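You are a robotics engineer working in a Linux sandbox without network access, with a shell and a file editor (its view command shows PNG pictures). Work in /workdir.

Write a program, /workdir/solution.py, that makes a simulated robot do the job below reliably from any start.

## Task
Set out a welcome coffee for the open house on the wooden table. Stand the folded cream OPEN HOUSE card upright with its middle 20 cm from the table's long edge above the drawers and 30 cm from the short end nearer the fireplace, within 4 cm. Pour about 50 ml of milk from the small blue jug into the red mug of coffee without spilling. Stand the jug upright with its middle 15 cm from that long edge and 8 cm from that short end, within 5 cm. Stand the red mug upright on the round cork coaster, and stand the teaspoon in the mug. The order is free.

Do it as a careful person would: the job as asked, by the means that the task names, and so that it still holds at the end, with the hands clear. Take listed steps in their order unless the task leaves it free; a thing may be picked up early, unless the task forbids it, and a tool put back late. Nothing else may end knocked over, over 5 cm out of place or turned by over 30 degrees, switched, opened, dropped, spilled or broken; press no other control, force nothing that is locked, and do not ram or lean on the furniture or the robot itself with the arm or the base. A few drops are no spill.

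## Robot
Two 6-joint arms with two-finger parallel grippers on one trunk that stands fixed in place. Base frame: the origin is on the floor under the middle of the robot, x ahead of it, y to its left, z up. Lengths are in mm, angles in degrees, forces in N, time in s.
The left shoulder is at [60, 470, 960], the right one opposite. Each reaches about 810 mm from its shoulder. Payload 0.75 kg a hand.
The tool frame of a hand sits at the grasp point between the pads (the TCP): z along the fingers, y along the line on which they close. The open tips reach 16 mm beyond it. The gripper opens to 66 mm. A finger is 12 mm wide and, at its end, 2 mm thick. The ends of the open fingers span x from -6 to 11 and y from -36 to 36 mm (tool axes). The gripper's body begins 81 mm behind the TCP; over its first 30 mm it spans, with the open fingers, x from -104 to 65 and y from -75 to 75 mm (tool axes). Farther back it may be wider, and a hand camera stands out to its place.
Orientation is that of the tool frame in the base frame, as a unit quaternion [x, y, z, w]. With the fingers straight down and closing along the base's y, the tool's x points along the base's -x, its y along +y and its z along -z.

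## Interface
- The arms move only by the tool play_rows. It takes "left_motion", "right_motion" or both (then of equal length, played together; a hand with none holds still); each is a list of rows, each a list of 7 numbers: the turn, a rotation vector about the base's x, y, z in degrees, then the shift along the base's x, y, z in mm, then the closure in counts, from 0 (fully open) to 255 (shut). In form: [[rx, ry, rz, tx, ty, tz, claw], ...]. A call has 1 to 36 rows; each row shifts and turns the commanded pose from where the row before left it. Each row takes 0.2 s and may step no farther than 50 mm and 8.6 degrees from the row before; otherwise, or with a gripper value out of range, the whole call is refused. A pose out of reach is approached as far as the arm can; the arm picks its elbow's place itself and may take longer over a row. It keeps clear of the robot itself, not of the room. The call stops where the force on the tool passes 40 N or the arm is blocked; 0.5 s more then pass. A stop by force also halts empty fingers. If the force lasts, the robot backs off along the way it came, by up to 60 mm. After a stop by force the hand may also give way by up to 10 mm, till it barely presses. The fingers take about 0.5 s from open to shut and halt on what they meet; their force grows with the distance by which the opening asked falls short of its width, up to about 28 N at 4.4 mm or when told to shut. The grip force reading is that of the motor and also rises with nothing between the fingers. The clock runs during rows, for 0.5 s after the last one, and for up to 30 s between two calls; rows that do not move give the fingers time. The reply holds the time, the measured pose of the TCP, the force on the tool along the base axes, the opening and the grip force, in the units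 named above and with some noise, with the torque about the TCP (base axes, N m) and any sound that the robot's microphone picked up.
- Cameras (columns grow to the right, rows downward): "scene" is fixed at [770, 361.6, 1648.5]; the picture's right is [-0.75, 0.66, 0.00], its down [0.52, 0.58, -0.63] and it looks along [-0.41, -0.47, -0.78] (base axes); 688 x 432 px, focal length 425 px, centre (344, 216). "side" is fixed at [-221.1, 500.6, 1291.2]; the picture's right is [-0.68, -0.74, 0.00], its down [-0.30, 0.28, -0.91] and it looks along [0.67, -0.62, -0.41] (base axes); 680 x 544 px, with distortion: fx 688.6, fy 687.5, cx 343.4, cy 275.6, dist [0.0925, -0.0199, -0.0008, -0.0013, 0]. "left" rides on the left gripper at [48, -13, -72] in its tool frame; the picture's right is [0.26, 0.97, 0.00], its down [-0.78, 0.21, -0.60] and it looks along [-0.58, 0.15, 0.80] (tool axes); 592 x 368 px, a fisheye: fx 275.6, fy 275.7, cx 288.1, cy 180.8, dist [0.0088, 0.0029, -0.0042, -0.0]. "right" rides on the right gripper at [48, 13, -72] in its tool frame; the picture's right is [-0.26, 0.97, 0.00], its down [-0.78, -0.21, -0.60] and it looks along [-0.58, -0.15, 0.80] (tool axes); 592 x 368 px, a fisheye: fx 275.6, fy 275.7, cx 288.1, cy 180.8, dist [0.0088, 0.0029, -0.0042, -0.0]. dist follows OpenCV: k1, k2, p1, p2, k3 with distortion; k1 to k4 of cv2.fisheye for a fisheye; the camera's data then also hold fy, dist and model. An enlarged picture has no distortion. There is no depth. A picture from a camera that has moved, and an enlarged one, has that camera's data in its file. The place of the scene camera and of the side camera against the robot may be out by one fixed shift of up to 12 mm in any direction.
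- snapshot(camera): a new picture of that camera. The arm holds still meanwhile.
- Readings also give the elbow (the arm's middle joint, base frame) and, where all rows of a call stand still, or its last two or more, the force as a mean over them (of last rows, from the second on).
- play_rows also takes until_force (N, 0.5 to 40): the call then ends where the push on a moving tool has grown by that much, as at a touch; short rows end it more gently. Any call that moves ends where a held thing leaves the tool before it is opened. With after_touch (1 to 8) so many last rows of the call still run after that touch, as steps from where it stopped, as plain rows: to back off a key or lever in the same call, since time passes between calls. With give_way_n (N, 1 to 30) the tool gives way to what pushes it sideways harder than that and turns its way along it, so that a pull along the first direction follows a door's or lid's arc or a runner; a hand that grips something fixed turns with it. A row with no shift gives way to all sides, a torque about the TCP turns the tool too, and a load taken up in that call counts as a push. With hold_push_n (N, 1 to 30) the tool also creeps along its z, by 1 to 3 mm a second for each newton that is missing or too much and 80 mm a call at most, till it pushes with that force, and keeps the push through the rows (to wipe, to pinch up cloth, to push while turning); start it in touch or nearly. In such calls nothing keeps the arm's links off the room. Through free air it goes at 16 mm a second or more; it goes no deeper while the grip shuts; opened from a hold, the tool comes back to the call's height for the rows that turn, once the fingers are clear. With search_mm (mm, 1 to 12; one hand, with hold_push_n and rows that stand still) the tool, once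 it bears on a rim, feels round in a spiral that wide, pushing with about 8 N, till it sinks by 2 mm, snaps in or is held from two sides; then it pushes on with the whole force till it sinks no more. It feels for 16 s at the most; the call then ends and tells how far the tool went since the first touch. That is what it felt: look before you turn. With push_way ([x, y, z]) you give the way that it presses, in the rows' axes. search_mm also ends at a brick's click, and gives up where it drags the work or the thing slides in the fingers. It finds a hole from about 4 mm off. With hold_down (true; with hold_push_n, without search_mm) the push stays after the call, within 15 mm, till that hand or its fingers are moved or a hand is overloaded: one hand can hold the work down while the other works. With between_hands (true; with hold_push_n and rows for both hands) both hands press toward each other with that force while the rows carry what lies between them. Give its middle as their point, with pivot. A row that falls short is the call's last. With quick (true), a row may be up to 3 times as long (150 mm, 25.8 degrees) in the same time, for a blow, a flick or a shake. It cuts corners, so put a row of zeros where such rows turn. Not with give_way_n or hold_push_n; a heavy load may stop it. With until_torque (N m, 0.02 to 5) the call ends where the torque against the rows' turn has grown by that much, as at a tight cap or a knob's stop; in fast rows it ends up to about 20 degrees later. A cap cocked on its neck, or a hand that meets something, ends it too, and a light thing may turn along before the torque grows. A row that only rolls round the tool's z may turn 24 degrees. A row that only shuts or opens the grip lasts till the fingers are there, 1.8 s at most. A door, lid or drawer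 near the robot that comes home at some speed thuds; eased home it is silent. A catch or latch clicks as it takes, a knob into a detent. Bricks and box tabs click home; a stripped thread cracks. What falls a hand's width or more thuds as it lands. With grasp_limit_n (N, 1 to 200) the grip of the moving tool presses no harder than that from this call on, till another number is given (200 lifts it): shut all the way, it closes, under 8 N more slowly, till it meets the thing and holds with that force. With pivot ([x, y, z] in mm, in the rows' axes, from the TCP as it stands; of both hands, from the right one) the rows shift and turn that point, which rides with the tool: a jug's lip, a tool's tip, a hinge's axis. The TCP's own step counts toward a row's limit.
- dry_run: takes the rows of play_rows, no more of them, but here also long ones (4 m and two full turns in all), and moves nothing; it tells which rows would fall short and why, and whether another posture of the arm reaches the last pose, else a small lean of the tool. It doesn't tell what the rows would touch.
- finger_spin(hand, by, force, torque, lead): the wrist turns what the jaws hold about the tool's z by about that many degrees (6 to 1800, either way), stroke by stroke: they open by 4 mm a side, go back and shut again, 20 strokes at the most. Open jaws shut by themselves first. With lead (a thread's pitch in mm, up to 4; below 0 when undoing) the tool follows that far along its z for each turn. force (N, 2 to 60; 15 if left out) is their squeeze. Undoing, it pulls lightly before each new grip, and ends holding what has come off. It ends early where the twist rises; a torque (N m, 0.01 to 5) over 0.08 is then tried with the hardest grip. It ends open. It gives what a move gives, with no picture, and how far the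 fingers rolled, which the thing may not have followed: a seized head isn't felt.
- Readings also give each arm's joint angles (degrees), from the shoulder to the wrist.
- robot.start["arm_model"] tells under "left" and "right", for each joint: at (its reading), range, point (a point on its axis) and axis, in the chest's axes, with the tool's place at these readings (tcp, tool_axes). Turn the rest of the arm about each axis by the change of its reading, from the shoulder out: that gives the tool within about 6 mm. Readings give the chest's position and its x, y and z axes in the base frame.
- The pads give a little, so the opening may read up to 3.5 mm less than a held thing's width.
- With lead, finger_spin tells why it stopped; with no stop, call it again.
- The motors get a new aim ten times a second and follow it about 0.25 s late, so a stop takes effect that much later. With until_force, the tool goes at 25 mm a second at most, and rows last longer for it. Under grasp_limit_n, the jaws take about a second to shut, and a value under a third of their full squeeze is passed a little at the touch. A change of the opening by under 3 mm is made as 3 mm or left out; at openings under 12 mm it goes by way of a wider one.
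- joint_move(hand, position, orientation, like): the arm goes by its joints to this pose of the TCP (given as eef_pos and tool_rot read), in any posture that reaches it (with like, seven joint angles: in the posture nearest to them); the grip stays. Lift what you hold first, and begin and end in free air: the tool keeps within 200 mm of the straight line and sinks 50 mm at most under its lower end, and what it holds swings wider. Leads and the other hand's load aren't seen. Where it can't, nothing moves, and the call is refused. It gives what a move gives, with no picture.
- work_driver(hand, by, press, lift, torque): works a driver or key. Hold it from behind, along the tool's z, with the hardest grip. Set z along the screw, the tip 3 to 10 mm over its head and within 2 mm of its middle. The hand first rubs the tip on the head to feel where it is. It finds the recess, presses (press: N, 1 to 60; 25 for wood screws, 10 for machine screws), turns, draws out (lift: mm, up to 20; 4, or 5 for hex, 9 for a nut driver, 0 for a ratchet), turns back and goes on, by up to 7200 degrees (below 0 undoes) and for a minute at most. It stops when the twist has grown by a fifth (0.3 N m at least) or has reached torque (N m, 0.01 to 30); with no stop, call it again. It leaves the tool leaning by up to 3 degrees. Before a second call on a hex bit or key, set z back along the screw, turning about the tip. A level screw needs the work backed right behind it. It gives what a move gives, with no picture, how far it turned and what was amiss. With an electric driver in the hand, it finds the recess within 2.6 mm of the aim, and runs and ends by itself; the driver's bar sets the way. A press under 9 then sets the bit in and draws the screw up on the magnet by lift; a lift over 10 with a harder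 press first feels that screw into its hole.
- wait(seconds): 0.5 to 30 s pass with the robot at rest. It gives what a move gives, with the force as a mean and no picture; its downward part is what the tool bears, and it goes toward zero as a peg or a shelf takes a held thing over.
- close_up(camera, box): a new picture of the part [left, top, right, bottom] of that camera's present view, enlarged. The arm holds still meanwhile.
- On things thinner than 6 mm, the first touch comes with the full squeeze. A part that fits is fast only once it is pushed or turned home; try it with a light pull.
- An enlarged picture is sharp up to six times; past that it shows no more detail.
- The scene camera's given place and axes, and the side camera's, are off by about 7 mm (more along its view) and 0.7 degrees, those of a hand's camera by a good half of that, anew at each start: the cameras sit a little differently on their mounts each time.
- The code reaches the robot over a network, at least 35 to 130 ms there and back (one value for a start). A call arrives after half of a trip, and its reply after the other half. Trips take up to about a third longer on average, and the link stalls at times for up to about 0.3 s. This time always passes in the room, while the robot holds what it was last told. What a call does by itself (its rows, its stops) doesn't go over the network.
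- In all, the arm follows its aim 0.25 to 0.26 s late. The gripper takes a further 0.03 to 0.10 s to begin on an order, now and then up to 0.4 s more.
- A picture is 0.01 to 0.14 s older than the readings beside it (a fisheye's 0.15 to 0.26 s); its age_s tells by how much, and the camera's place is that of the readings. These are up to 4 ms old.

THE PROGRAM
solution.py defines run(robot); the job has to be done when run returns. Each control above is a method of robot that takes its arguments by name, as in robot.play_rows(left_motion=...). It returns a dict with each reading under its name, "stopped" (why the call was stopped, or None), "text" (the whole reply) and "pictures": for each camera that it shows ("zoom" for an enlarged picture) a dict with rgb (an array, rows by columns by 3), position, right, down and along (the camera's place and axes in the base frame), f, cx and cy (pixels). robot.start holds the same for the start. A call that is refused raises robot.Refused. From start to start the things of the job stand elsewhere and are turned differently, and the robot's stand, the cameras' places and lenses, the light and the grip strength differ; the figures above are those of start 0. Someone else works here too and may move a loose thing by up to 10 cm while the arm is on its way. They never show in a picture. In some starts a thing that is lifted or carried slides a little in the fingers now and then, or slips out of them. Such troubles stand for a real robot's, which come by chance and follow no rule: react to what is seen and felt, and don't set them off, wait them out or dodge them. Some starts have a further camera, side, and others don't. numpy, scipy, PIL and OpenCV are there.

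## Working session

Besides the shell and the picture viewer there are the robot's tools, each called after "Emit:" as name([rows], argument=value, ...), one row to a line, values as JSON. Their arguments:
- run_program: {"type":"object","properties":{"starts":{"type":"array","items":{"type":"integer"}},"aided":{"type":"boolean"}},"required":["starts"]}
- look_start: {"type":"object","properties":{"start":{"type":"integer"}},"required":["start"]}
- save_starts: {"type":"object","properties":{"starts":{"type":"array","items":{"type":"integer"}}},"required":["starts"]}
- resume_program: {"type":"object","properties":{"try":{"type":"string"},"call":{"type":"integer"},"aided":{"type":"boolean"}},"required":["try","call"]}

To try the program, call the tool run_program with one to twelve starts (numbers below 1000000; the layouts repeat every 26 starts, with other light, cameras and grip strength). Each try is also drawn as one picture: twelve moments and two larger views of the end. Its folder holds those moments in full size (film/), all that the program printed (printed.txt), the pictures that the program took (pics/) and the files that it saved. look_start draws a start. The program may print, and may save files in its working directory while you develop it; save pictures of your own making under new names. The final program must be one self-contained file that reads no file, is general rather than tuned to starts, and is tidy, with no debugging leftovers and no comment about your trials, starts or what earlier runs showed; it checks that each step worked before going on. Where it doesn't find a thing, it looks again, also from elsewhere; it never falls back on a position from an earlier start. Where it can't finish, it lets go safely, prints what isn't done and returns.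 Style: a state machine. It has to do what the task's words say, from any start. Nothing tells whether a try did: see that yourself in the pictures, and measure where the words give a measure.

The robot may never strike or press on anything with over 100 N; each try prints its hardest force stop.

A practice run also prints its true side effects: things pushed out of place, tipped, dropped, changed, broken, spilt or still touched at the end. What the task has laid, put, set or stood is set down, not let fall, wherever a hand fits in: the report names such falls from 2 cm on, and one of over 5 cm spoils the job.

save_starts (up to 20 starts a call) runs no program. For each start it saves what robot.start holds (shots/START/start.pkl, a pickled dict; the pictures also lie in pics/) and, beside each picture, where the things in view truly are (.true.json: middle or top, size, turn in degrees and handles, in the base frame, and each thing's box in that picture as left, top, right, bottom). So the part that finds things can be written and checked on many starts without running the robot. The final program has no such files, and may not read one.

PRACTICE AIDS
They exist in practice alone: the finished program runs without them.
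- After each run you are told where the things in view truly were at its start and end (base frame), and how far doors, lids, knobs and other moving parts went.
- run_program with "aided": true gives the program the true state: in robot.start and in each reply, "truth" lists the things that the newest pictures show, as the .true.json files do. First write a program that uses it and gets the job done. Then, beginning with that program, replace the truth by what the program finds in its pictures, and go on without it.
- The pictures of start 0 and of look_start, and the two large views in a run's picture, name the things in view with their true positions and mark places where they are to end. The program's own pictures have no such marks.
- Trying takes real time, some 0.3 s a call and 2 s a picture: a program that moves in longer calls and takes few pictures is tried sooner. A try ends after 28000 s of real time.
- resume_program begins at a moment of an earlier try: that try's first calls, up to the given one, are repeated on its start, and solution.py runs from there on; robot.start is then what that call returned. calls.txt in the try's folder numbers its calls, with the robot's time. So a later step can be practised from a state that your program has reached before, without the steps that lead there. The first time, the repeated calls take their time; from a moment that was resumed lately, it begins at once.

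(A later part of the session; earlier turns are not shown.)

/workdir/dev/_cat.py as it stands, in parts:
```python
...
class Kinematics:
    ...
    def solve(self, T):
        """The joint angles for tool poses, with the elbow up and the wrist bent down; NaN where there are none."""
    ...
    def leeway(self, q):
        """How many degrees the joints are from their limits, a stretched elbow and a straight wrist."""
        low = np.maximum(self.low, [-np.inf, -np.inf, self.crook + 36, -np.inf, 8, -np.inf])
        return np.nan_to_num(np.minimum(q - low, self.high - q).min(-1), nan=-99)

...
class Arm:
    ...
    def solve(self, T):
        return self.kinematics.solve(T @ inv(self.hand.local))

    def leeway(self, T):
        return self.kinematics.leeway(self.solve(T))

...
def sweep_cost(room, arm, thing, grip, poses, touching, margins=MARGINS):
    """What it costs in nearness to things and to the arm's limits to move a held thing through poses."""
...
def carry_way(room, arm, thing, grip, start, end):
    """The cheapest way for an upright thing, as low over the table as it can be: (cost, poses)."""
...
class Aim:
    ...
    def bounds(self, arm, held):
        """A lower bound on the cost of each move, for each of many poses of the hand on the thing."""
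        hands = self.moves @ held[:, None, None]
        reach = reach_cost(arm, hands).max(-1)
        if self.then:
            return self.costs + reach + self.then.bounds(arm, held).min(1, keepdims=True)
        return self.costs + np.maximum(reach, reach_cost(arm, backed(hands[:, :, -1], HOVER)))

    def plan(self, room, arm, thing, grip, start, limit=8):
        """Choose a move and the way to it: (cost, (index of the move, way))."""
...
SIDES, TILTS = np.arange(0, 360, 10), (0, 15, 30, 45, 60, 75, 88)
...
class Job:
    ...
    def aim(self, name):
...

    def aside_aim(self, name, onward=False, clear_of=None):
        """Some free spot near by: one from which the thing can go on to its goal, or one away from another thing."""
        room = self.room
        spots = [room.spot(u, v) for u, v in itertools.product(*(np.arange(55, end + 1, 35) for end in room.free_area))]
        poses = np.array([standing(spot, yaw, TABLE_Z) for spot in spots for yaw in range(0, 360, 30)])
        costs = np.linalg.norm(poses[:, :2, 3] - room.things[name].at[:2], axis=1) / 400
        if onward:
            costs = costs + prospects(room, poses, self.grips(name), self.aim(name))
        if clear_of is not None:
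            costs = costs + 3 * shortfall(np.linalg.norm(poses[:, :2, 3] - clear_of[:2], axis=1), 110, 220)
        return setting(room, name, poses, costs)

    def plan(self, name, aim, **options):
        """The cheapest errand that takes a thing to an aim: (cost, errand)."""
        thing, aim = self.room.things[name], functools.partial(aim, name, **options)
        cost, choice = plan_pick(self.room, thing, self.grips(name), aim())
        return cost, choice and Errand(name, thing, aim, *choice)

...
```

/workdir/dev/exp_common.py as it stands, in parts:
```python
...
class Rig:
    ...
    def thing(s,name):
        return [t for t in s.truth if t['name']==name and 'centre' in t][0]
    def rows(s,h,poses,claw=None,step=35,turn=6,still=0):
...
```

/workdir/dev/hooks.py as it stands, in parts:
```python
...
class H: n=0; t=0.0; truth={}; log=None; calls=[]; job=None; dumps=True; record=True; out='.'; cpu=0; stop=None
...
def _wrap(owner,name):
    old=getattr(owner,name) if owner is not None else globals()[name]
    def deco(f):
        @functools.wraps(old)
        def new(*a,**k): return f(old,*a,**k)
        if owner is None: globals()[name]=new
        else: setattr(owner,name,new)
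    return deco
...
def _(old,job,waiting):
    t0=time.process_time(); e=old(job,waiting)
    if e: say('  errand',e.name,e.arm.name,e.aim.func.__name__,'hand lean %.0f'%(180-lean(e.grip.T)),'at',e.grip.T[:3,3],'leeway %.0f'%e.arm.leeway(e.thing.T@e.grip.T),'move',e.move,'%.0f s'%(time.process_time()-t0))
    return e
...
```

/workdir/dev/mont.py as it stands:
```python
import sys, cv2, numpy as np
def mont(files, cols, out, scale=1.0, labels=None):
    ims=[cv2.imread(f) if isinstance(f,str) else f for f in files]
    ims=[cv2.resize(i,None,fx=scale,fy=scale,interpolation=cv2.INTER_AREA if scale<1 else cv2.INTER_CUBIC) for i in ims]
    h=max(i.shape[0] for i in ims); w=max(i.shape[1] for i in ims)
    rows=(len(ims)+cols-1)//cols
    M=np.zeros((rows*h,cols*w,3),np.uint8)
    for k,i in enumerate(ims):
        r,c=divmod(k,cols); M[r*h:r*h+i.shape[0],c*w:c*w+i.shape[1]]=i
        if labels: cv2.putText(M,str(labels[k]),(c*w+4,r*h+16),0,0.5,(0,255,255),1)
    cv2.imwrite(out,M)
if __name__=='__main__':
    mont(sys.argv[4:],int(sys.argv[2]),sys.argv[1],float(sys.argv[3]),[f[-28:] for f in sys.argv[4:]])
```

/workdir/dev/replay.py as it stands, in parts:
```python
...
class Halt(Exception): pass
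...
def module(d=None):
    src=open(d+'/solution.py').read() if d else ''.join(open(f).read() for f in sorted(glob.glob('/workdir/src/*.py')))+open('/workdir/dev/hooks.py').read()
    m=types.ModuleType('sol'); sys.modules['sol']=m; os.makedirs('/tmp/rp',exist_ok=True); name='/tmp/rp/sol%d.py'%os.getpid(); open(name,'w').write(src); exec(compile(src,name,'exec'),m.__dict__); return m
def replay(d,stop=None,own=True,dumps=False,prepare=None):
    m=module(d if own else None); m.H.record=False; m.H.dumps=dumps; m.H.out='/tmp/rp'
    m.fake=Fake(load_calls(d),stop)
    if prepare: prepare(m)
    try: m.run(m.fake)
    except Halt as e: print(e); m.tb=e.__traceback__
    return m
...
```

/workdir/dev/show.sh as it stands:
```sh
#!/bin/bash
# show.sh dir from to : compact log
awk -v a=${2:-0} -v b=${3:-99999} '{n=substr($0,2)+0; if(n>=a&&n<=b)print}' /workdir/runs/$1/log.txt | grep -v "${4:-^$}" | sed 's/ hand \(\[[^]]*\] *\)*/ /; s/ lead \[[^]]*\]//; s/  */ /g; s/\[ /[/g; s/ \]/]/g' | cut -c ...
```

View /workdir/m1.png

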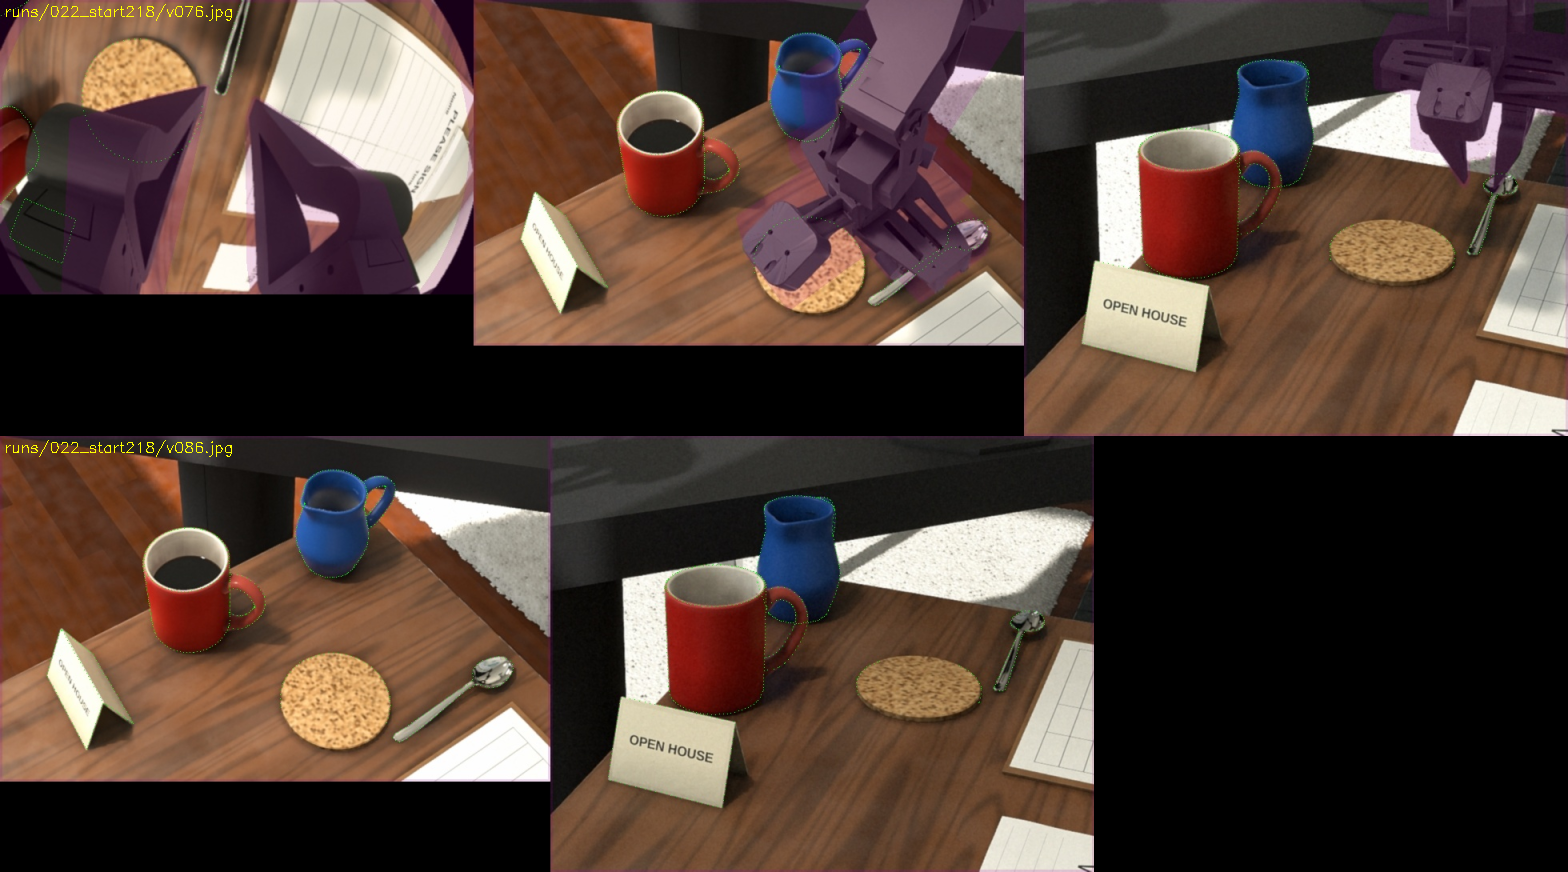

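```bash
cd /workdir && export OMP_NUM_THREADS=1 && cat > dev/r1.py <<'EOF'
import sys; sys.path.insert(0,'/workdir/dev')
from replay import *
import copyreg
m=replay('/workdir/runs/022_start52',487,own=True,prepare=lambda m:m._wrap(m.Job,'carry')(lambda old,job: (_ for _ in ()).throw(Halt('carry')) if m.H.n>=487 else old(job)))
job=m.H.job; e=job.errand; room=job.room; aim=e.aim(); arm=e.arm
np.set_printoptions(precision=1,suppress=True,linewidth=200)
for held in (e.grip.held,e.hold):
    g=e.grip._replace(held=held); b=aim.bounds(arm,held[None])[0]
    print('bounds',[(int(s),round(float(x),1)) for s,x in zip(m.SIDES,b) if x<np.inf])
    for k in range(20,28):
        mv=aim.moves[k]; print(m.SIDES[k],'leeway',arm.leeway(mv@held),'sweep',m.sweep_cost(room,arm,e.thing,g,mv,aim.touching,aim.margins))
        if k in(23,24,25): print(arm.solve(mv@held)[[0,-2,-1]])
    k=24; mv=aim.moves[k]
    print('then',aim.then.plan(room,arm,e.thing,g,mv[0],2)[0],'carry',m.carry_way(room,arm,e.thing,g,e.thing.T,mv[0])[0])
print(arm.kinematics.low,arm.kinematics.high)
EOF
(python dev/r1.py > /tmp/r1.txt 2>&1 &); python - <<'EOF'
import cv2,glob,numpy as np
ims=[]
for f in ('022_start218/v076.jpg','022_start218/v022.jpg','022_start218/v055.jpg','022_start52/v487.jpg'):
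    ims.append(cv2.imread('runs/'+f)[:368,:592])
im=np.vstack([np.hstack(ims[:2]),np.hstack(ims[2:])]); im=(255*(im/255)**0.6).astype(np.uint8); cv2.imwrite('m1.png',im)
EOF
sleep 200; cat /tmp/r1.txt
```

```text
carry
bounds [(240, 0.6)]
200 leeway [ 30.2  15.8  -4.2 -99.  -99.  -99.  -99. ] sweep inf
210 leeway [ 26.2  16.1   2.4  -8.8 -99.  -99.  -99. ] sweep inf
220 leeway [ 21.   15.6   7.8   2.7  -5.1 -14.9 -27.7] sweep inf
230 leeway [14.6 14.4 12.2 11.5  8.6  4.9  1.2] sweep 1.3005601954579045
[[ 45.5  42.   61.8   5.8  68.3 143.8]
 [ 20.1  58.5  52.1  77.3  98.3 116. ]
 [ 18.7  64.4  48.4  88.5 104.3 117.7]]
240 leeway [ 6.5 12.5 15.6 18.6 19.  18.  12.8] sweep 0.7796791528623492
[[ 46.   46.3  53.7   4.   71.1 155.1]
 [ 20.2  52.   65.3  81.2  87.9 111.2]
 [ 18.7  57.2  63.5  91.6  95.4 109.7]]
250 leeway [-3.8  9.8 18.2 24.4 27.3 23.2 18.4] sweep inf
[[ 46.3  51.7  43.4   2.2  75.4 165.9]
 [ 20.9  46.8  75.8  87.1  78.2 106.8]
 [ 19.3  51.6  75.2  97.4  87.1 102.9]]
260 leeway [-19.6   6.3  19.9  29.1  30.9  27.4  22.8] sweep inf
270 leeway [-99.   -3.5  13.   32.5  33.8  30.8  26.3] sweep inf
then 0.7605099213522313 carry 0.7805099213522297
bounds []
200 leeway [ 24.7   9.  -15.5 -99.  -99.  -99.  -99. ] sweep inf
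210 leeway [ 20.9   9.7  -6.1 -22.3 -99.  -99.  -99. ] sweep inf
220 leeway [ 15.9   9.8   0.9  -5.2 -15.3 -99.  -99. ] sweep inf
230 leeway [ 9.8  9.3  6.6  5.6  2.2 -2.1 -6.5] sweep inf
[[ 44.2  44.7  57.    9.2  73.4 141.1]
 [ 20.3  63.1  45.1  79.5 102.5 118.2]
 [ 19.2  69.3  40.7  91.3 107.7 120.6]]
240 leeway [ 2.2  8.2 11.2 14.  14.1 12.8  9. ] sweep inf
[[ 44.6  48.7  49.4   8.   75.4 152.1]
 [ 20.2  55.8  60.   82.4  92.2 112.1]
 [ 19.   61.   57.9  93.1  99.1 111. ]]
250 leeway [-7.7  6.5 14.9 20.8 23.6 19.8 14.9] sweep inf
[[ 44.7  53.9  39.5   6.6  78.8 163. ]
 [ 20.7  50.2  71.4  87.7  82.6 107.1]
 [ 19.4  55.1  70.5  98.   91.1 103.5]]
260 leeway [-23.6   4.2  17.7  26.4  28.1  24.3  19.6] sweep inf
270 leeway [-99.    0.9  18.5  30.8  31.3  28.   23.3] sweep inf
then 1.1728730964321217 carry 1.2136869968398671
[-175. -104.    2. -175. -105. -175.] [175.  70. 178. 175. 126. 175.]
```

View /workdir/m1.png

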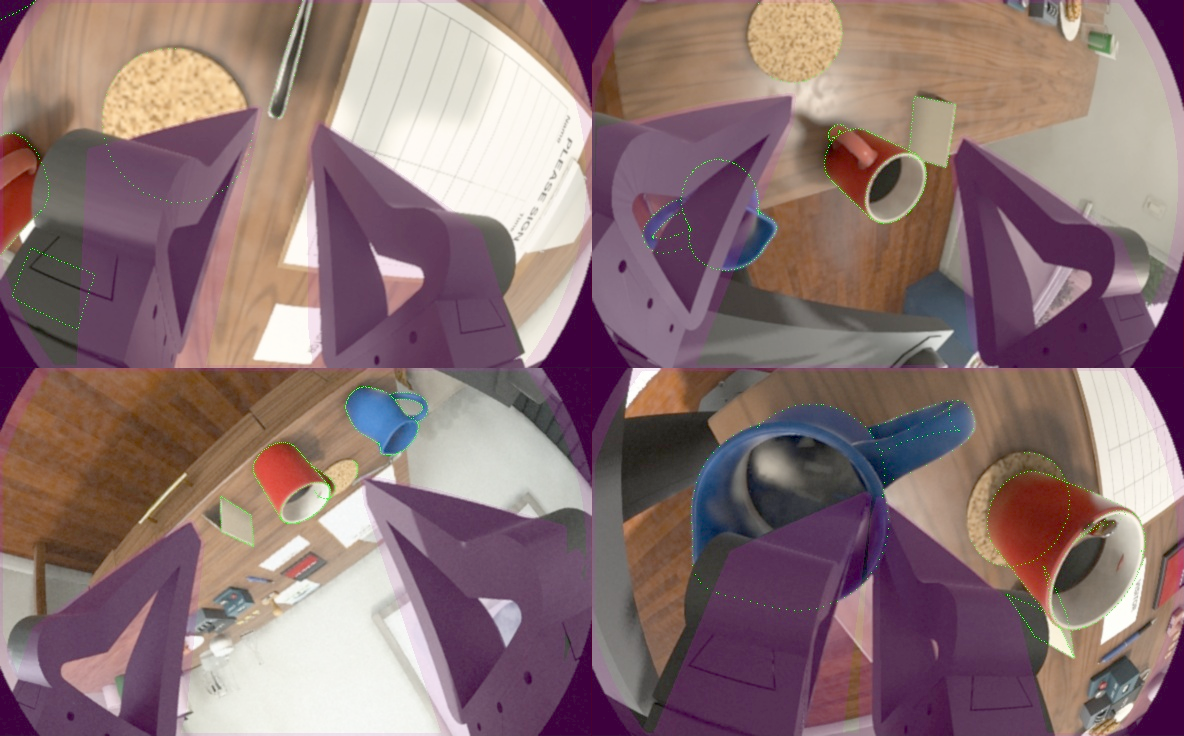

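```bash
cd /workdir && for d in runs/018* runs/020* runs/022*; do awk -v d=$(basename $d) '/errand/{e=$0; sub(/.*errand /,"",e); sub(/leeway.*/,"",e)} /== lift/{f=1} f&&/HELD/{s=$0; sub(/.*HELD/,"",s); print d, e, s; f=0}' $d/log.txt; done | sed 's/  */ /g; s/hand lean//; s/aside_aim//; s/ aim//' | sort -k2,2 -s | grep -v "022_start52 jug.* -21.4.*zzz" | cut -c1-150
```

```text
018_start1 card left   40 at [12.7 0. 44.2] card slid [-0. 0.1 -0.2 1. 0.2 -0.2] lean 0.7 low 19.6 w 16.6 
018_start1 card left  15 at [ 7.2 0. 48.6] card slid [ 0.2 0.2 0.4 0.9 0.4 -0.4] lean 0.3 low 21.6 w 16.3 
020_start52 card right   25 at [-7.2 4. 47.9] card slid [ 1.2 0.3 -1.1 -0.9 2.6 1.9] lean 14.5 low 16.1 w 13.9 
020_start54 card right  28 at [-4.7 0. 49.6] card slid [ 0.3 0. 0.9 -0.1 1.5 -0.7] lean 0.8 low 20.5 w 18.0 
020_start57 card right   28 at [-10.3 0. 46.6] card slid [ 0.4 -0.2 -0.4 -0.4 0.4 0. ] lean 0.7 low 18.0 w 19.9 
020_start57 card left  15 at [-1.1 0. 50.3] card slid [-0.7 -0.3 0. 0.4 1.7 -0.5] lean 1.0 low 18.4 w 19.2 
020_start59 card right  0 at [-3.2 0. 50. ] card slid [-0.5 0. 0.1 -0.9 0.1 -0.7] lean 0.4 low 19.8 w 17.6 
020_start63 card right  0 at [ 3.2 0. 50. ] card slid [-0.1 0.3 0.6 1.4 1. -0.4] lean 0.6 low 19.1 w 18.7 
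020_start68 card right   50 at [-10.2 0. 46.7] card slid [ 0.4 -0.1 -0.4 12.6 -3. 11. ] lean 0.5 low 1.9 w 5.9 
020_start68 card left  25 at [ 7.2 4. 47.9] card slid [ 2.7 -0.2 1.2 -2.4 -6.9 11.1] lean 19.2 low 2.5 w 6.2 
022_start218 card right   28 at [-4.7 0. 49.6] card slid [-0.2 -0.4 0.1 -0. -0.8 -0. ] lean 0.8 low 19.4 w 18.6 
022_start218 card left  15 at [ 1.1 0. 50.3] card slid [ 0.2 -0. 0.1 -0.1 0.6 0.2] lean 0.8 low 18.2 w 18.0 
022_start224 card right   51 at [-10.2 1.7 46.6] card slid [ 0.2 -0.4 -0.5 1.9 -4.2 2.9] lean 8.4 low 14.2 w 22.6 
022_start224 card left  15 at [ 7.2 0. 48.6] card slid [ 0.6 0.4 0.1 0.8 -1.9 0.2] lean 0.8 low 19.1 w 16.1 
022_start52 card right   34 at [-4.7 4.3 48.9] card slid [ 0.4 -0.3 -0.5 1.4 -0.7 2.5] lean 16.6 low 13.3 w 16.7 
022_start52 card left  41 at [ 7.8 -2. 48.1] card slid [-3.5 -1.1 2.7 0.1 0.8 0.5] lean 3.2 low 20.9 w 20.1 
022_start54 card left  25 at [-7.2 4. 47.9] card slid [-2.8 0.2 -1.7 -0.9 2.4 4. ] lean 19.2 low 10.7 w 15.4 
022_start54 card left  18 at [-7.2 2. 48.4] card slid [-3.6 -0.1 -1.5 -1.3 2.8 2.4] lean 12.1 low 12.2 w 15.6 
022_start63 card right  0 at [ 3.2 0. 50. ] card slid [-0.3 0.4 1.3 -0.2 0.7 -1.1] lean 0.9 low 19.1 w 18.0 
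018_start1 jug left  0 at [19.6 20.6 90. ] jug slid [ 0.8 0. 0.2 -0.2 -0.5 0.5] lean 1.0 low 20.3 w 4.4 
018_start1 jug left  10 at [20.3 19.9 90.3] jug slid [ 6. -1.2 6.1 -4.9 -9.2 2.8] lean 5.0 low 26.9 w 4.1 
020_start52 jug left  20 at [24.8 14.5 87.9] jug slid [ 9.1 11.1 -2.8 5. -12.2 -4.3] lean 12.0 low 6.5 w 4.8 
020_start52 jug left  20 at [24.8 14.5 87.9] jug slid [ 5.5 1.8 -4. -1.5 -3. -3.6] lean 3.4 low 18.6 w 6.1 
020_start57 jug left  10 at [ 23.1 -16.5 90.3] jug slid [-2.3 -0. 0.4 -0.4 1.4 -1.2] lean 2.5 low 20.9 w 4.6 
020_start59 jug right  0 at [23.7 15.7 90. ] jug slid [ 3.6 0.3 0.3 0.8 -4.7 -1.4] lean 3.6 low 20.1 w 4.7 
020_start63 jug right  0 at [23.7 15.7 90. ] jug slid [ 3.2 -0.2 -0.5 -0.5 -3.2 -1.9] lean 3.4 low 20.8 w 4.6 
020_start68 jug left  0 at [ 23.7 -15.7 90. ] jug slid [-2.4 0.2 -0.2 0.5 2.3 -0.4] lean 2.1 low 21.2 w 4.3 
022_start218 jug left  0 at [ 23.7 -15.7 90. ] jug slid [-1.4 0.1 -1.5 0.7 1.5 -0.4] lean 1.1 low 19.1 w 4.7 
022_start224 jug left  0 at [ 23.7 -15.7 90. ] jug slid [-2.4 0.4 -0.6 1.4 2.9 -0.9] lean 2.4 low 20.9 w 4.6 
022_start52 jug left  10 at [ 19. -21.4 89.2] jug slid [ 4.1 0.6 -0.1 0.7 -5.2 -2.1] lean 4.3 low 22.2 w 4.8 
022_start52 jug left  10 at [ 19. -21.4 89.2] jug slid [ 3.1 0.7 -0.2 0.6 -2.9 -1. ] lean 3.2 low 21.8 w 4.6 
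022_start52 jug left  10 at [ 19. -21.4 89.2] jug slid [ 4.1 0.8 0.5 2.1 -5.9 -0.6] lean 4.4 low 22.4 w 4.6 
022_start52 jug left  10 at [ 19. -21.4 89.2] jug slid [ 3.7 1.1 0.8 1.6 -4.7 -1.6] lean 3.6 low 22.0 w 4.6 
022_start52 jug left  10 at [ 19. -21.4 89.2] jug slid [ 3.7 1. 0.6 1.6 -4.8 -0.9] lean 4.1 low 20.6 w 4.6 
022_start52 jug left  10 at [ 19. -21.4 89.2] jug slid [ 3.2 0.8 2.8 2.1 -3.1 -0.5] lean 3.9 low 20.4 w 4.4 
022_start52 jug left  10 at [ 19. -21.4 89.2] jug slid [ 4. 0.9 0.8 1.5 -4.2 -0.4] lean 4.2 low 19.8 w 4.6 
022_start54 jug left  0 at [ 23.7 -15.7 90. ] jug slid [-0.9 0. 1.4 -1. 0.7 -0.3] lean 1.3 low 20.5 w 4.3 missing {'card'}
022_start63 jug right  0 at [23.7 15.7 90. ] jug slid [ 2.5 -0. 0.2 0.2 -1.1 -1.8] lean 2.5 low 22.4 w 4.6 
022_start68 jug left  0 at [19.6 20.6 90. ] jug slid [-2.6 0.4 -0.9 0.3 2.7 -1.2] lean 3.1 low 21.7 w 4.3 
018_start1 mug left  0 at [15.7 33.7 90. ] mug slid [-1.3 1.1 -3.1 -0.5 3. 0.3] lean 1.9 low 19.2 w 4.4 
020_start52 mug left  15 at [-1.6 37. 90.3] mug slid [ 3.7 -0.7 3.9 -4.3 -3.3 2.1] lean 2.4 low 20.9 w 4.8 
020_start52 mug left  15 at [16.9 33.2 88.6] mug slid [-2.9 3.2 -2.7 3. 5. 1.4] lean 4.5 low 14.8 w 5.1 
020_start52 mug left  15 at [16.9 33.2 88.6] mug slid [ 0.8 4.5 -7.3 -2. 1.5 -1. ] lean 3.3 low 1.9 w 4.9 
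020_start54 mug left  0 at [-9.6 35.9 90. ] mug slid [-0.8 0.1 -1. 0.2 0.6 -0.5] lean 1.3 low 20.0 w 4.8 
020_start57 mug left  0 at [-21.3 30.4 90. ] mug slid [-1.7 0.1 -0.6 -0.3 2.7 0.7] lean 1.9 low 18.8 w 5.1 
020_start59 mug right  0 at [-21.3 30.4 90. ] mug slid [-2. 0.4 -0. -0.5 1.9 1.4] lean 2.8 low 16.2 w 5.1 
020_start63 mug right  0 at [21.3 30.4 90. ] mug slid [ 1.3 -0.1 0.4 -0.7 -2.2 0.9] lean 1.5 low 19.4 w 5.0 
020_start68 mug left  0 at [26.2 26.3 90. ] mug slid [-1.8 0.3 -0.7 -0.5 2.3 1.1] lean 1.6 low 19.2 w 5.1 
022_start218 mug left   0 at [21.3 30.4 90. ] mug slid [ 1.4 -0.1 0.2 0. -1.9 0.6] lean 1.9 low 19.0 w 5.0 
022_start218 mug left  0 at [-33.6 15.7 90. ] mug slid [ 1.4 0.1 0.1 0.5 -1.8 1.4] lean 1.5 low 19.6 w 5.0 
022_start224 mug left   0 at [26.2 26.3 90. ] mug slid [-1.7 0.4 0.4 -1. 2.2 1. ] lean 1.5 low 19.3 w 5.0 
022_start224 mug left  0 at [26.2 26.3 90. ] mug slid [-1.6 0.3 -0.3 0.3 1.7 0.4] lean 2.1 low 19.6 w 5.0 
022_start52 mug left   15 at [ 27.3 -25.4 88.6] mug slid [ 2. 1.8 1.7 1.1 -3.2 1.2] lean 3.3 low 18.7 w 5.5 
022_start52 mug left  15 at [25. 27.3 90.3] mug slid [-1.4 -0.4 -4.6 -4.2 -0.2 1.4] lean 1.0 low 19.9 w 4.9 
022_start54 mug left  0 at [ 3.2 37. 90. ] mug slid [-0.2 0.2 -1.9 -1. 0.3 -0.5] lean 0.5 low 21.6 w 3.8 
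022_start63 mug right  0 at [-15.7 -33.7 90. ] mug slid [-1.7 0.2 -1.2 -0. 1.7 0.3] lean 1.6 low 20.3 w 4.6 
022_start68 mug left   0 at [26.2 26.3 90. ] mug slid [-1.7 0.2 -0.7 -0.1 2.6 1.3] lean 1.8 low 19.2 w 5.1 
022_start68 mug left  0 at [26.2 26.3 90. ] mug slid [-1.7 0.2 0.4 0.1 2.6 0.2] lean 1.9 low 20.7 w 5.1 
018_start1 spoon left  20 at [101.9 0. 15.6] spoon slid [-1.2 -0.1 -0.5 -0.1 0.8 0.4] lean 1.3 low 17.3 w 8.1 
020_start54 spoon left  20 at [95.9 0. 17.8] spoon slid [-4.8 -0.9 3.4 -1.6 -0.4 2.5] lean 6.0 low 17.4 w 7.9 
020_start57 spoon left  20 at [101.9 0. 15.6] spoon slid [-5.4 -4. -0.5 -2.9 1.7 6.2] lean 6.6 low 8.0 w 8.1 
020_start59 spoon right  20 at [101.9 0. 15.6] spoon slid [-0.4 -1.4 -1.8 -0.4 0.8 -1. ] lean 2.2 low 18.6 w 8.2 
020_start68 spoon left  20 at [101.9 0. 15.6] spoon slid [-0.4 -0.1 -0.5 -2.2 -0. -3.4] lean 1.0 low 25.7 w 2.0 
022_start224 spoon left  10 at [99.1 0. 16.1] spoon slid [-0.1 1.9 0.8 -3. 1. -0.8] lean 1.8 low 17.5 w 8.2 
022_start52 spoon left  0 at [89.9 0. 16. ] spoon slid [-3.2 0.7 0.4 0. 1. -0.4] lean 3.3 low 19.6 w 8.0 
022_start54 spoon left  10 at [92.8 0. 17.2] spoon slid [-6.9 -0.1 2.8 0.7 -1. 2.3] lean 7.4 low 17.9 w 7.9 
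022_start63 spoon right  20 at [101.9 0. 15.6] spoon slid [-2.8 -0.5 -1.7 0.5 0.8 0.2] lean 3.6 low 21.0 w 8.2 
022_start68 spoon left  10 at [99.1 0. 16.1] spoon slid [ 0.2 -0.6 0.7 -1.2 -1.4 -0.1] lean 1.0 low 20.0 w 7.8 
```

```bash
cd /workdir && for r in 54 68 63 224; do echo "--- $r"; grep -E "errand|TROUBLE|REPLY|END|seek|dipped|search" runs/022_start$r/log.txt | awk '!/dipped/ || !d++' | sed 's/  */ /g' | cut -c1-170; done
```

```text
--- 54
[ 70 120] errand spoon left aim hand lean 10 at [92.8 0. 17.2] leeway 16 move 70 0 s
[127 233] dipped turn -22 slope 31 [84.6 20.5 22.5] False
[131 242] errand mug left aim hand lean 0 at [ 3.2 37. 90. ] leeway 42 move 3 10 s
[208 333] errand card left aim hand lean 25 at [-7.2 4. 47.9] leeway 22 move 0 9 s
[237 377] REPLY play_rows stopped in row 11 (left hand): the held thing left the tool; the commanded pose is now the measured one [] 
[237 377] TROUBLE the left arm was stopped: stopped in row 11 (left hand): the held thing left the tool; the commanded pose is now the measured one
[248 393] errand card left aim hand lean 18 at [-7.2 2. 48.4] leeway 10 move 0 8 s
[327 498] errand jug left aim hand lean 0 at [ 23.7 -15.7 90. ] leeway 41 move 25 3 s
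[334 508] seek card False 1.44 -> 1.44 [0. 0. 0. 0. 0. 0.]
[369 540] seek card False 1.45 -> 1.45 [0. 0. 0. 0. 0. 0.]
[520 694] seek card False 1.45 -> 1.45 [0. 0. 0. 0. 0. 0.]
[534 708] seek card False 1.42 -> 1.42 [0. 0. 0. 0. 0. 0.]
[544 728] END poured 50.5 card[199.6 301.3] coaster[192.7 180.5] jug[156.9 74.7] mug[191.9 181.5] spoon[187.7 179.8]
--- 68
[ 8 10] seek mug True 0.97 -> 1.08 [ 0. 0. -170.1 0. 0. -0. ]
[ 72 112] errand spoon left aim hand lean 10 at [99.1 0. 16.1] leeway 29 move 52 0 s
[131 220] dipped turn -100 slope 28 [97. 43.7 23.6] False
[134 225] errand mug left aside_aim hand lean 0 at [26.2 26.3 90. ] leeway 30 move 52 13 s
[195 301] errand card right aside_aim hand lean 51 at [-10.2 1.7 46.6] leeway 8 move 87 15 s
[203 324] seek card True -0.01 -> 1.91 [ -0.1 0.2 -2.3 -32. 72. -0.1]
[213 337] errand mug left aim hand lean 0 at [26.2 26.3 90. ] leeway 41 move 6 1 s
[274 401] errand jug left aim hand lean 0 at [19.6 20.6 90. ] leeway 45 move 24 2 s
[343 474] seek mug False 1.26 -> 1.26 [0. 0. 0. 0. 0. 0.]
[418 546] seek mug True 0.95 -> 1.00 [-0.1 0. -2.5 -2. 0. 0. ]
[434 560] seek mug True 0.92 -> 0.96 [ 0.1 0.1 -179.2 -0. 0. 0. ]
[516 656] END poured 48.6 card[182.5 322.5] coaster[189.7 182.4] jug[157.9 84.3] mug[189.9 183.3] spoon[189.4 182.7]
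--- 63
[ 8 11] seek mug True 0.99 -> 1.13 [ 0. 0. -152. 0. 0. -0.1]
[ 76 135] errand spoon right aim hand lean 20 at [101.9 0. 15.6] leeway 21 move 6 0 s
[135 241] dipped turn 30 slope 31 [78.4 67.9 25.6] False
[138 245] errand card right aim hand lean 0 at [ 3.2 0. 50. ] leeway 30 move 0 0 s
[203 313] errand mug right aim hand lean 0 at [-15.7 -33.7 90. ] leeway 48 move 17 1 s
[269 382] errand jug right aim hand lean 0 at [23.7 15.7 90. ] leeway 20 move 13 1 s
[502 624] END poured 50.4 card[200.1 299.5] coaster[188.5 177.2] jug[145.3 85.6] mug[189. 176.4] spoon[187.6 172. ]
--- 224
[ 8 8] seek mug True 0.85 -> 0.90 [ -0. -0. 168. -0. -2. 0.]
[ 23 32] seek jug True 1.42 -> 1.72 [ -0. -0. -103.8 -0. -0. -0.1]
[ 76 109] errand spoon left aim hand lean 10 at [99.1 0. 16.1] leeway 28 move 52 0 s
[139 218] dipped turn -95 slope 31 [72. 14.7 25.3] False
[142 222] errand mug left aside_aim hand lean 0 at [26.2 26.3 90. ] leeway 29 move 52 14 s
[216 310] errand card right aside_aim hand lean 51 at [-10.2 1.7 46.6] leeway 8 move 87 18 s
[296 411] errand card left aim hand lean 15 at [ 7.2 0. 48.6] leeway 11 move 8 0 s
[373 492] errand mug left aim hand lean 0 at [26.2 26.3 90. ] leeway 41 move 6 0 s
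[449 567] errand jug left aim hand lean 0 at [ 23.7 -15.7 90. ] leeway 42 move 24 3 s
[686 792] END poured 50.4 card[193.9 292.1] coaster[190.5 177.7] jug[158.9 77.9] mug[190.7 179.6] spoon[187.7 176.2]
```

```bash
cd /workdir && dev/show.sh 022_start54 208 250 'fit' | cut -c1-190; dev/show.sh 022_start68 195 214 | cut -c1-190;  dev/show.sh 022_start68 400 460 'go' | cut -c1-190; python dev/mont.py m1.png 1 0.62 runs/022_start68/v434.jpg runs/022_start54/v334.jpg runs/022_start54/v235.jpg 2>&1 | tail -1; ls runs/022_start54/v2[2-4]*
```

```text
[208 333] obs car(-0 3 -0) coa(-1 3 -0) jug(0 4 -0) mug(-0 3 0) 
[208 333] == choose cpu 68
[208 333] errand card left aim lean 25 at [-7.2 4. 47.9] leeway 22 move 0 9 s
[208 333] == approach card cpu 76
[209 344] fingers (40,) -> 40.6
[214 352] obs l car(-0 3 0) coa(-1 3 -0) jug(0 4 0) mug(-0 3 0) 
[218 358] go 4 calls, off [-0.1 -0.1 -0. -0.1 -0.6 -0.7]
[222 359] obs l car(-0 3 0) coa(-1 3 -0) jug(0 4 0) mug(-0 3 0) 
[224 363] go 2 calls, off [0.1 -0.1 -0.2 -0.4 -0.5 -0.4]
[228 364] obs l car(-0 3 0) coa(-1 3 -0) jug(0 3 0) mug(-0 3 0) 
[228 364] == grasp card cpu 78
[229 368] fingers (0, 7) -> 19.7
[229 368] == lift card cpu 78
[232 372] go 3 calls, off [-0.2 0.1 -0.2 -0.9 -0.4 -0.2]
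[236 373] obs l coa(-1 3 -0) jug(0 4 0) mug(-0 3 0) HELD card slid [-2.8 0.2 -1.7 -0.9 2.4 4.] lean 19.2 low 10.7 w 15.4 
[236 373] == carry card cpu 78
[237 377] REPLY play_rows stopped in row 11 (left hand): the held thing left the tool; the commanded pose is now the measured one [] 
[237 377] TROUBLE the left arm was stopped: stopped in row 11 (left hand): the held thing left the tool; the commanded pose is now the measured one
[237 377] == recover card cpu 78
[237 377] == release card cpu 78
[239 380] fingers (40, 7) -> 40.1
[239 380] == withdraw card cpu 78
[240 382] go 1 calls, off [-0.4 -0.3 0.1 -1.4 -3.3 2.]
[244 383] obs l car(-1 3 0) coa(-1 3 -0) jug(0 4 -0) mug(-0 3 0) 
[244 383] == inspect card cpu 79
[248 393] obs car(-1 3 0) coa(-1 3 -0) jug(0 4 -0) mug(-0 3 0) 
[248 393] == choose cpu 79
[248 393] errand card left aim lean 18 at [-7.2 2. 48.4] leeway 10 move 0 8 s
[248 393] == approach card cpu 87
[249 403] fingers (40,) -> 40.1
[195 301] fit car+:0.0/0.0,1.6/1.6 coa+:2.0/2.0 jug+:1.3/1.6,1.9/2.0 mug+:1.4/2.0,1.9/2.0,1.1/1.5
[195 301] obs car(1 2 -1) coa(2 2 0) jug(3 3 -1) mug(2 4 -0) 
[195 301] == choose cpu 73
[195 301] errand card right aside_aim lean 51 at [-10.2 1.7 46.6] leeway 8 move 87 15 s
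[195 301] == approach card cpu 89
[196 319] fingers (40,) -> 40.2
[201 324] fit car!:0.0/0.9,0.0/1.6 coa+:2.3/2.6 jug+:1.3/1.6,1.9/2.0 mug+:1.1/1.6,1.3/1.4,0.9/1.0
[203 324] seek card True -0.01 -> 1.91 [-0.1 0.2 -2.3 -32. 72. -0.1]
[205 324] fit car+:0.0/0.0,2.2/2.4 coa+:2.3/2.6 jug+:1.3/1.6,1.9/2.0 mug+:1.1/1.6,1.3/1.4,0.9/1.0
[205 324] obs r car(1 3 -0) coa(2 3 0) jug(3 3 -1) mug(2 5 -0) 
[205 324] == withdraw card cpu 91
[206 330] go 1 calls, off [-0.3 0.1 0.3 -1.3 -0.7 -4.2]
[210 331] fit car+:0.0/0.0,2.4/2.6 coa+:2.7/3.0 jug+:1.2/1.5,1.0/1.1 mug+:1.3/1.8,1.1/1.6,0.9/1.0
[210 331] obs r car(1 3 -0) coa(2 3 0) jug(3 3 -1) mug(3 5 -0) 
[210 331] == inspect card cpu 91
[213 337] fit car+:0.0/0.0,1.8/1.9 coa+:1.9/2.0 jug+:1.3/1.6,1.9/2.0 mug+:1.4/2.0,1.9/2.0,1.2/1.5
[213 337] obs car(1 3 -0) coa(2 3 0) jug(3 3 -1) mug(3 5 -0) 
[213 337] == choose cpu 92
[213 337] errand mug left aim lean 0 at [26.2 26.3 90.] leeway 41 move 6 1 s
[213 337] == approach mug cpu 92
[214 340] fingers (26,) -> 26.1
[404 536] fit car+:0.6/1.0,2.5/2.9 coa+:1.2/1.4 jug+:2.2/2.6,3.2/3.7 mug+:2.0/2.5,1.3/2.0,1.4/2.6
[404 536] obs lr car(1 2 -1) coa(3 3 0) mug(3 3 -0) HELD jug slid [-0.1 -0.3 0. -0.1 -0.1 -0.2] lean 59.5 low 76.4 w 4.3 
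[407 536] level 60.97 in 59.3..76.9 60.2:0.39 61.2:0.38 61.2:0.04 tilt 60.0
[407 536] == pour jug cpu 110
[416 546] fit car+:0.6/1.0,2.6/2.9 coa+:1.2/1.4 jug+:2.2/2.5,3.3/3.7 mug!:2.0/2.5,1.2/2.0,1.0/2.3
[418 546] seek mug True 0.95 -> 1.00 [-0.1 0. -2.5 -2. 0. 0.]
[420 546] fit car+:0.6/1.0,2.6/2.9 coa+:1.3/1.4 jug+:2.2/2.6,3.2/3.7 mug!:2.0/2.5,1.2/2.0,0.9/2.1
[420 546] obs lr car(1 2 -1) coa(3 3 0) mug(3 3 -0) HELD jug slid [-0.1 0.1 0.2 0.1 0. -0.1] lean 65.3 low 86.0 w 4.3 missing {'mug'}
[423 546] level 65.88 in 59.5..77.1 65.0:0.52 66.5:0.71 65.0:0.03 tilt 65.0
[423 546] == pour jug cpu 116
[432 560] fit car+:0.6/1.0,2.6/2.9 coa+:1.2/1.4 jug+:2.3/2.7,3.2/3.7 mug!:2.0/2.5,1.3/2.0,0.6/1.8
[434 560] seek mug True 0.92 -> 0.96 [0.1 0.1 -179.2 -0. 0. 0.]
[436 560] fit car+:0.6/1.0,2.6/2.9 coa+:1.2/1.4 jug+:2.3/2.7,3.2/3.7 mug+:2.0/2.5,1.3/2.0,1.6/2.6
[436 560] obs lr car(1 2 -1) coa(3 3 0) mug(3 3 -178) HELD jug slid [0.1 -0. -0.1 -0. -0. 0.3] lean 70.3 low 93.8 w 4.3 
[439 560] level 71.4 in 64.4..82.0 70.8:0.55 71.8:0.76 71.0:0.16 tilt 70.0
[439 560] == pour jug cpu 121
[448 574] fit car+:0.6/1.0,2.6/2.9 coa+:1.2/1.4 jug+:2.3/2.6,3.2/3.7 mug+:2.0/2.5,1.3/2.0,1.6/2.6
[448 574] obs lr car(1 2 -1) coa(3 3 0) mug(3 3 -177) HELD jug slid [-0.1 -0.2 0.2 -0.1 -0.1 -0.1] lean 72.0 low 96.9 w 4.3 
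[451 574] level 73.29 in 69.9..81.5 72.2:0.57 73.8:0.84 73.5:0.20 tilt 72.0
[451 574] == straighten jug cpu 121

runs/022_start54/v222.jpg
runs/022_start54/v228.jpg
runs/022_start54/v236.jpg
runs/022_start54/v244.jpg
runs/022_start54/v248.jpg
```

```bash
cd /workdir && python - <<'EOF'
import cv2,numpy as np
ims=[cv2.imread('runs/'+f) for f in('022_start68/v420.jpg','022_start54/v334.jpg')]
print([i.shape for i in ims])
a=ims[0]; rows=[a[:544,:1184],a[:544,1184:]]; b=ims[1][:368,:592]
W=max(r.shape[1] for r in rows)
rows[0]=rows[0][:368]
out=np.vstack([np.pad(r,((0,0),(0,W-r.shape[1]),(0,0))) for r in rows+[ims[1][:432,:W]]]); cv2.imwrite('m1.png',out)
EOF
```

```text
[(545, 2552, 3), (545, 1960, 3)]
```

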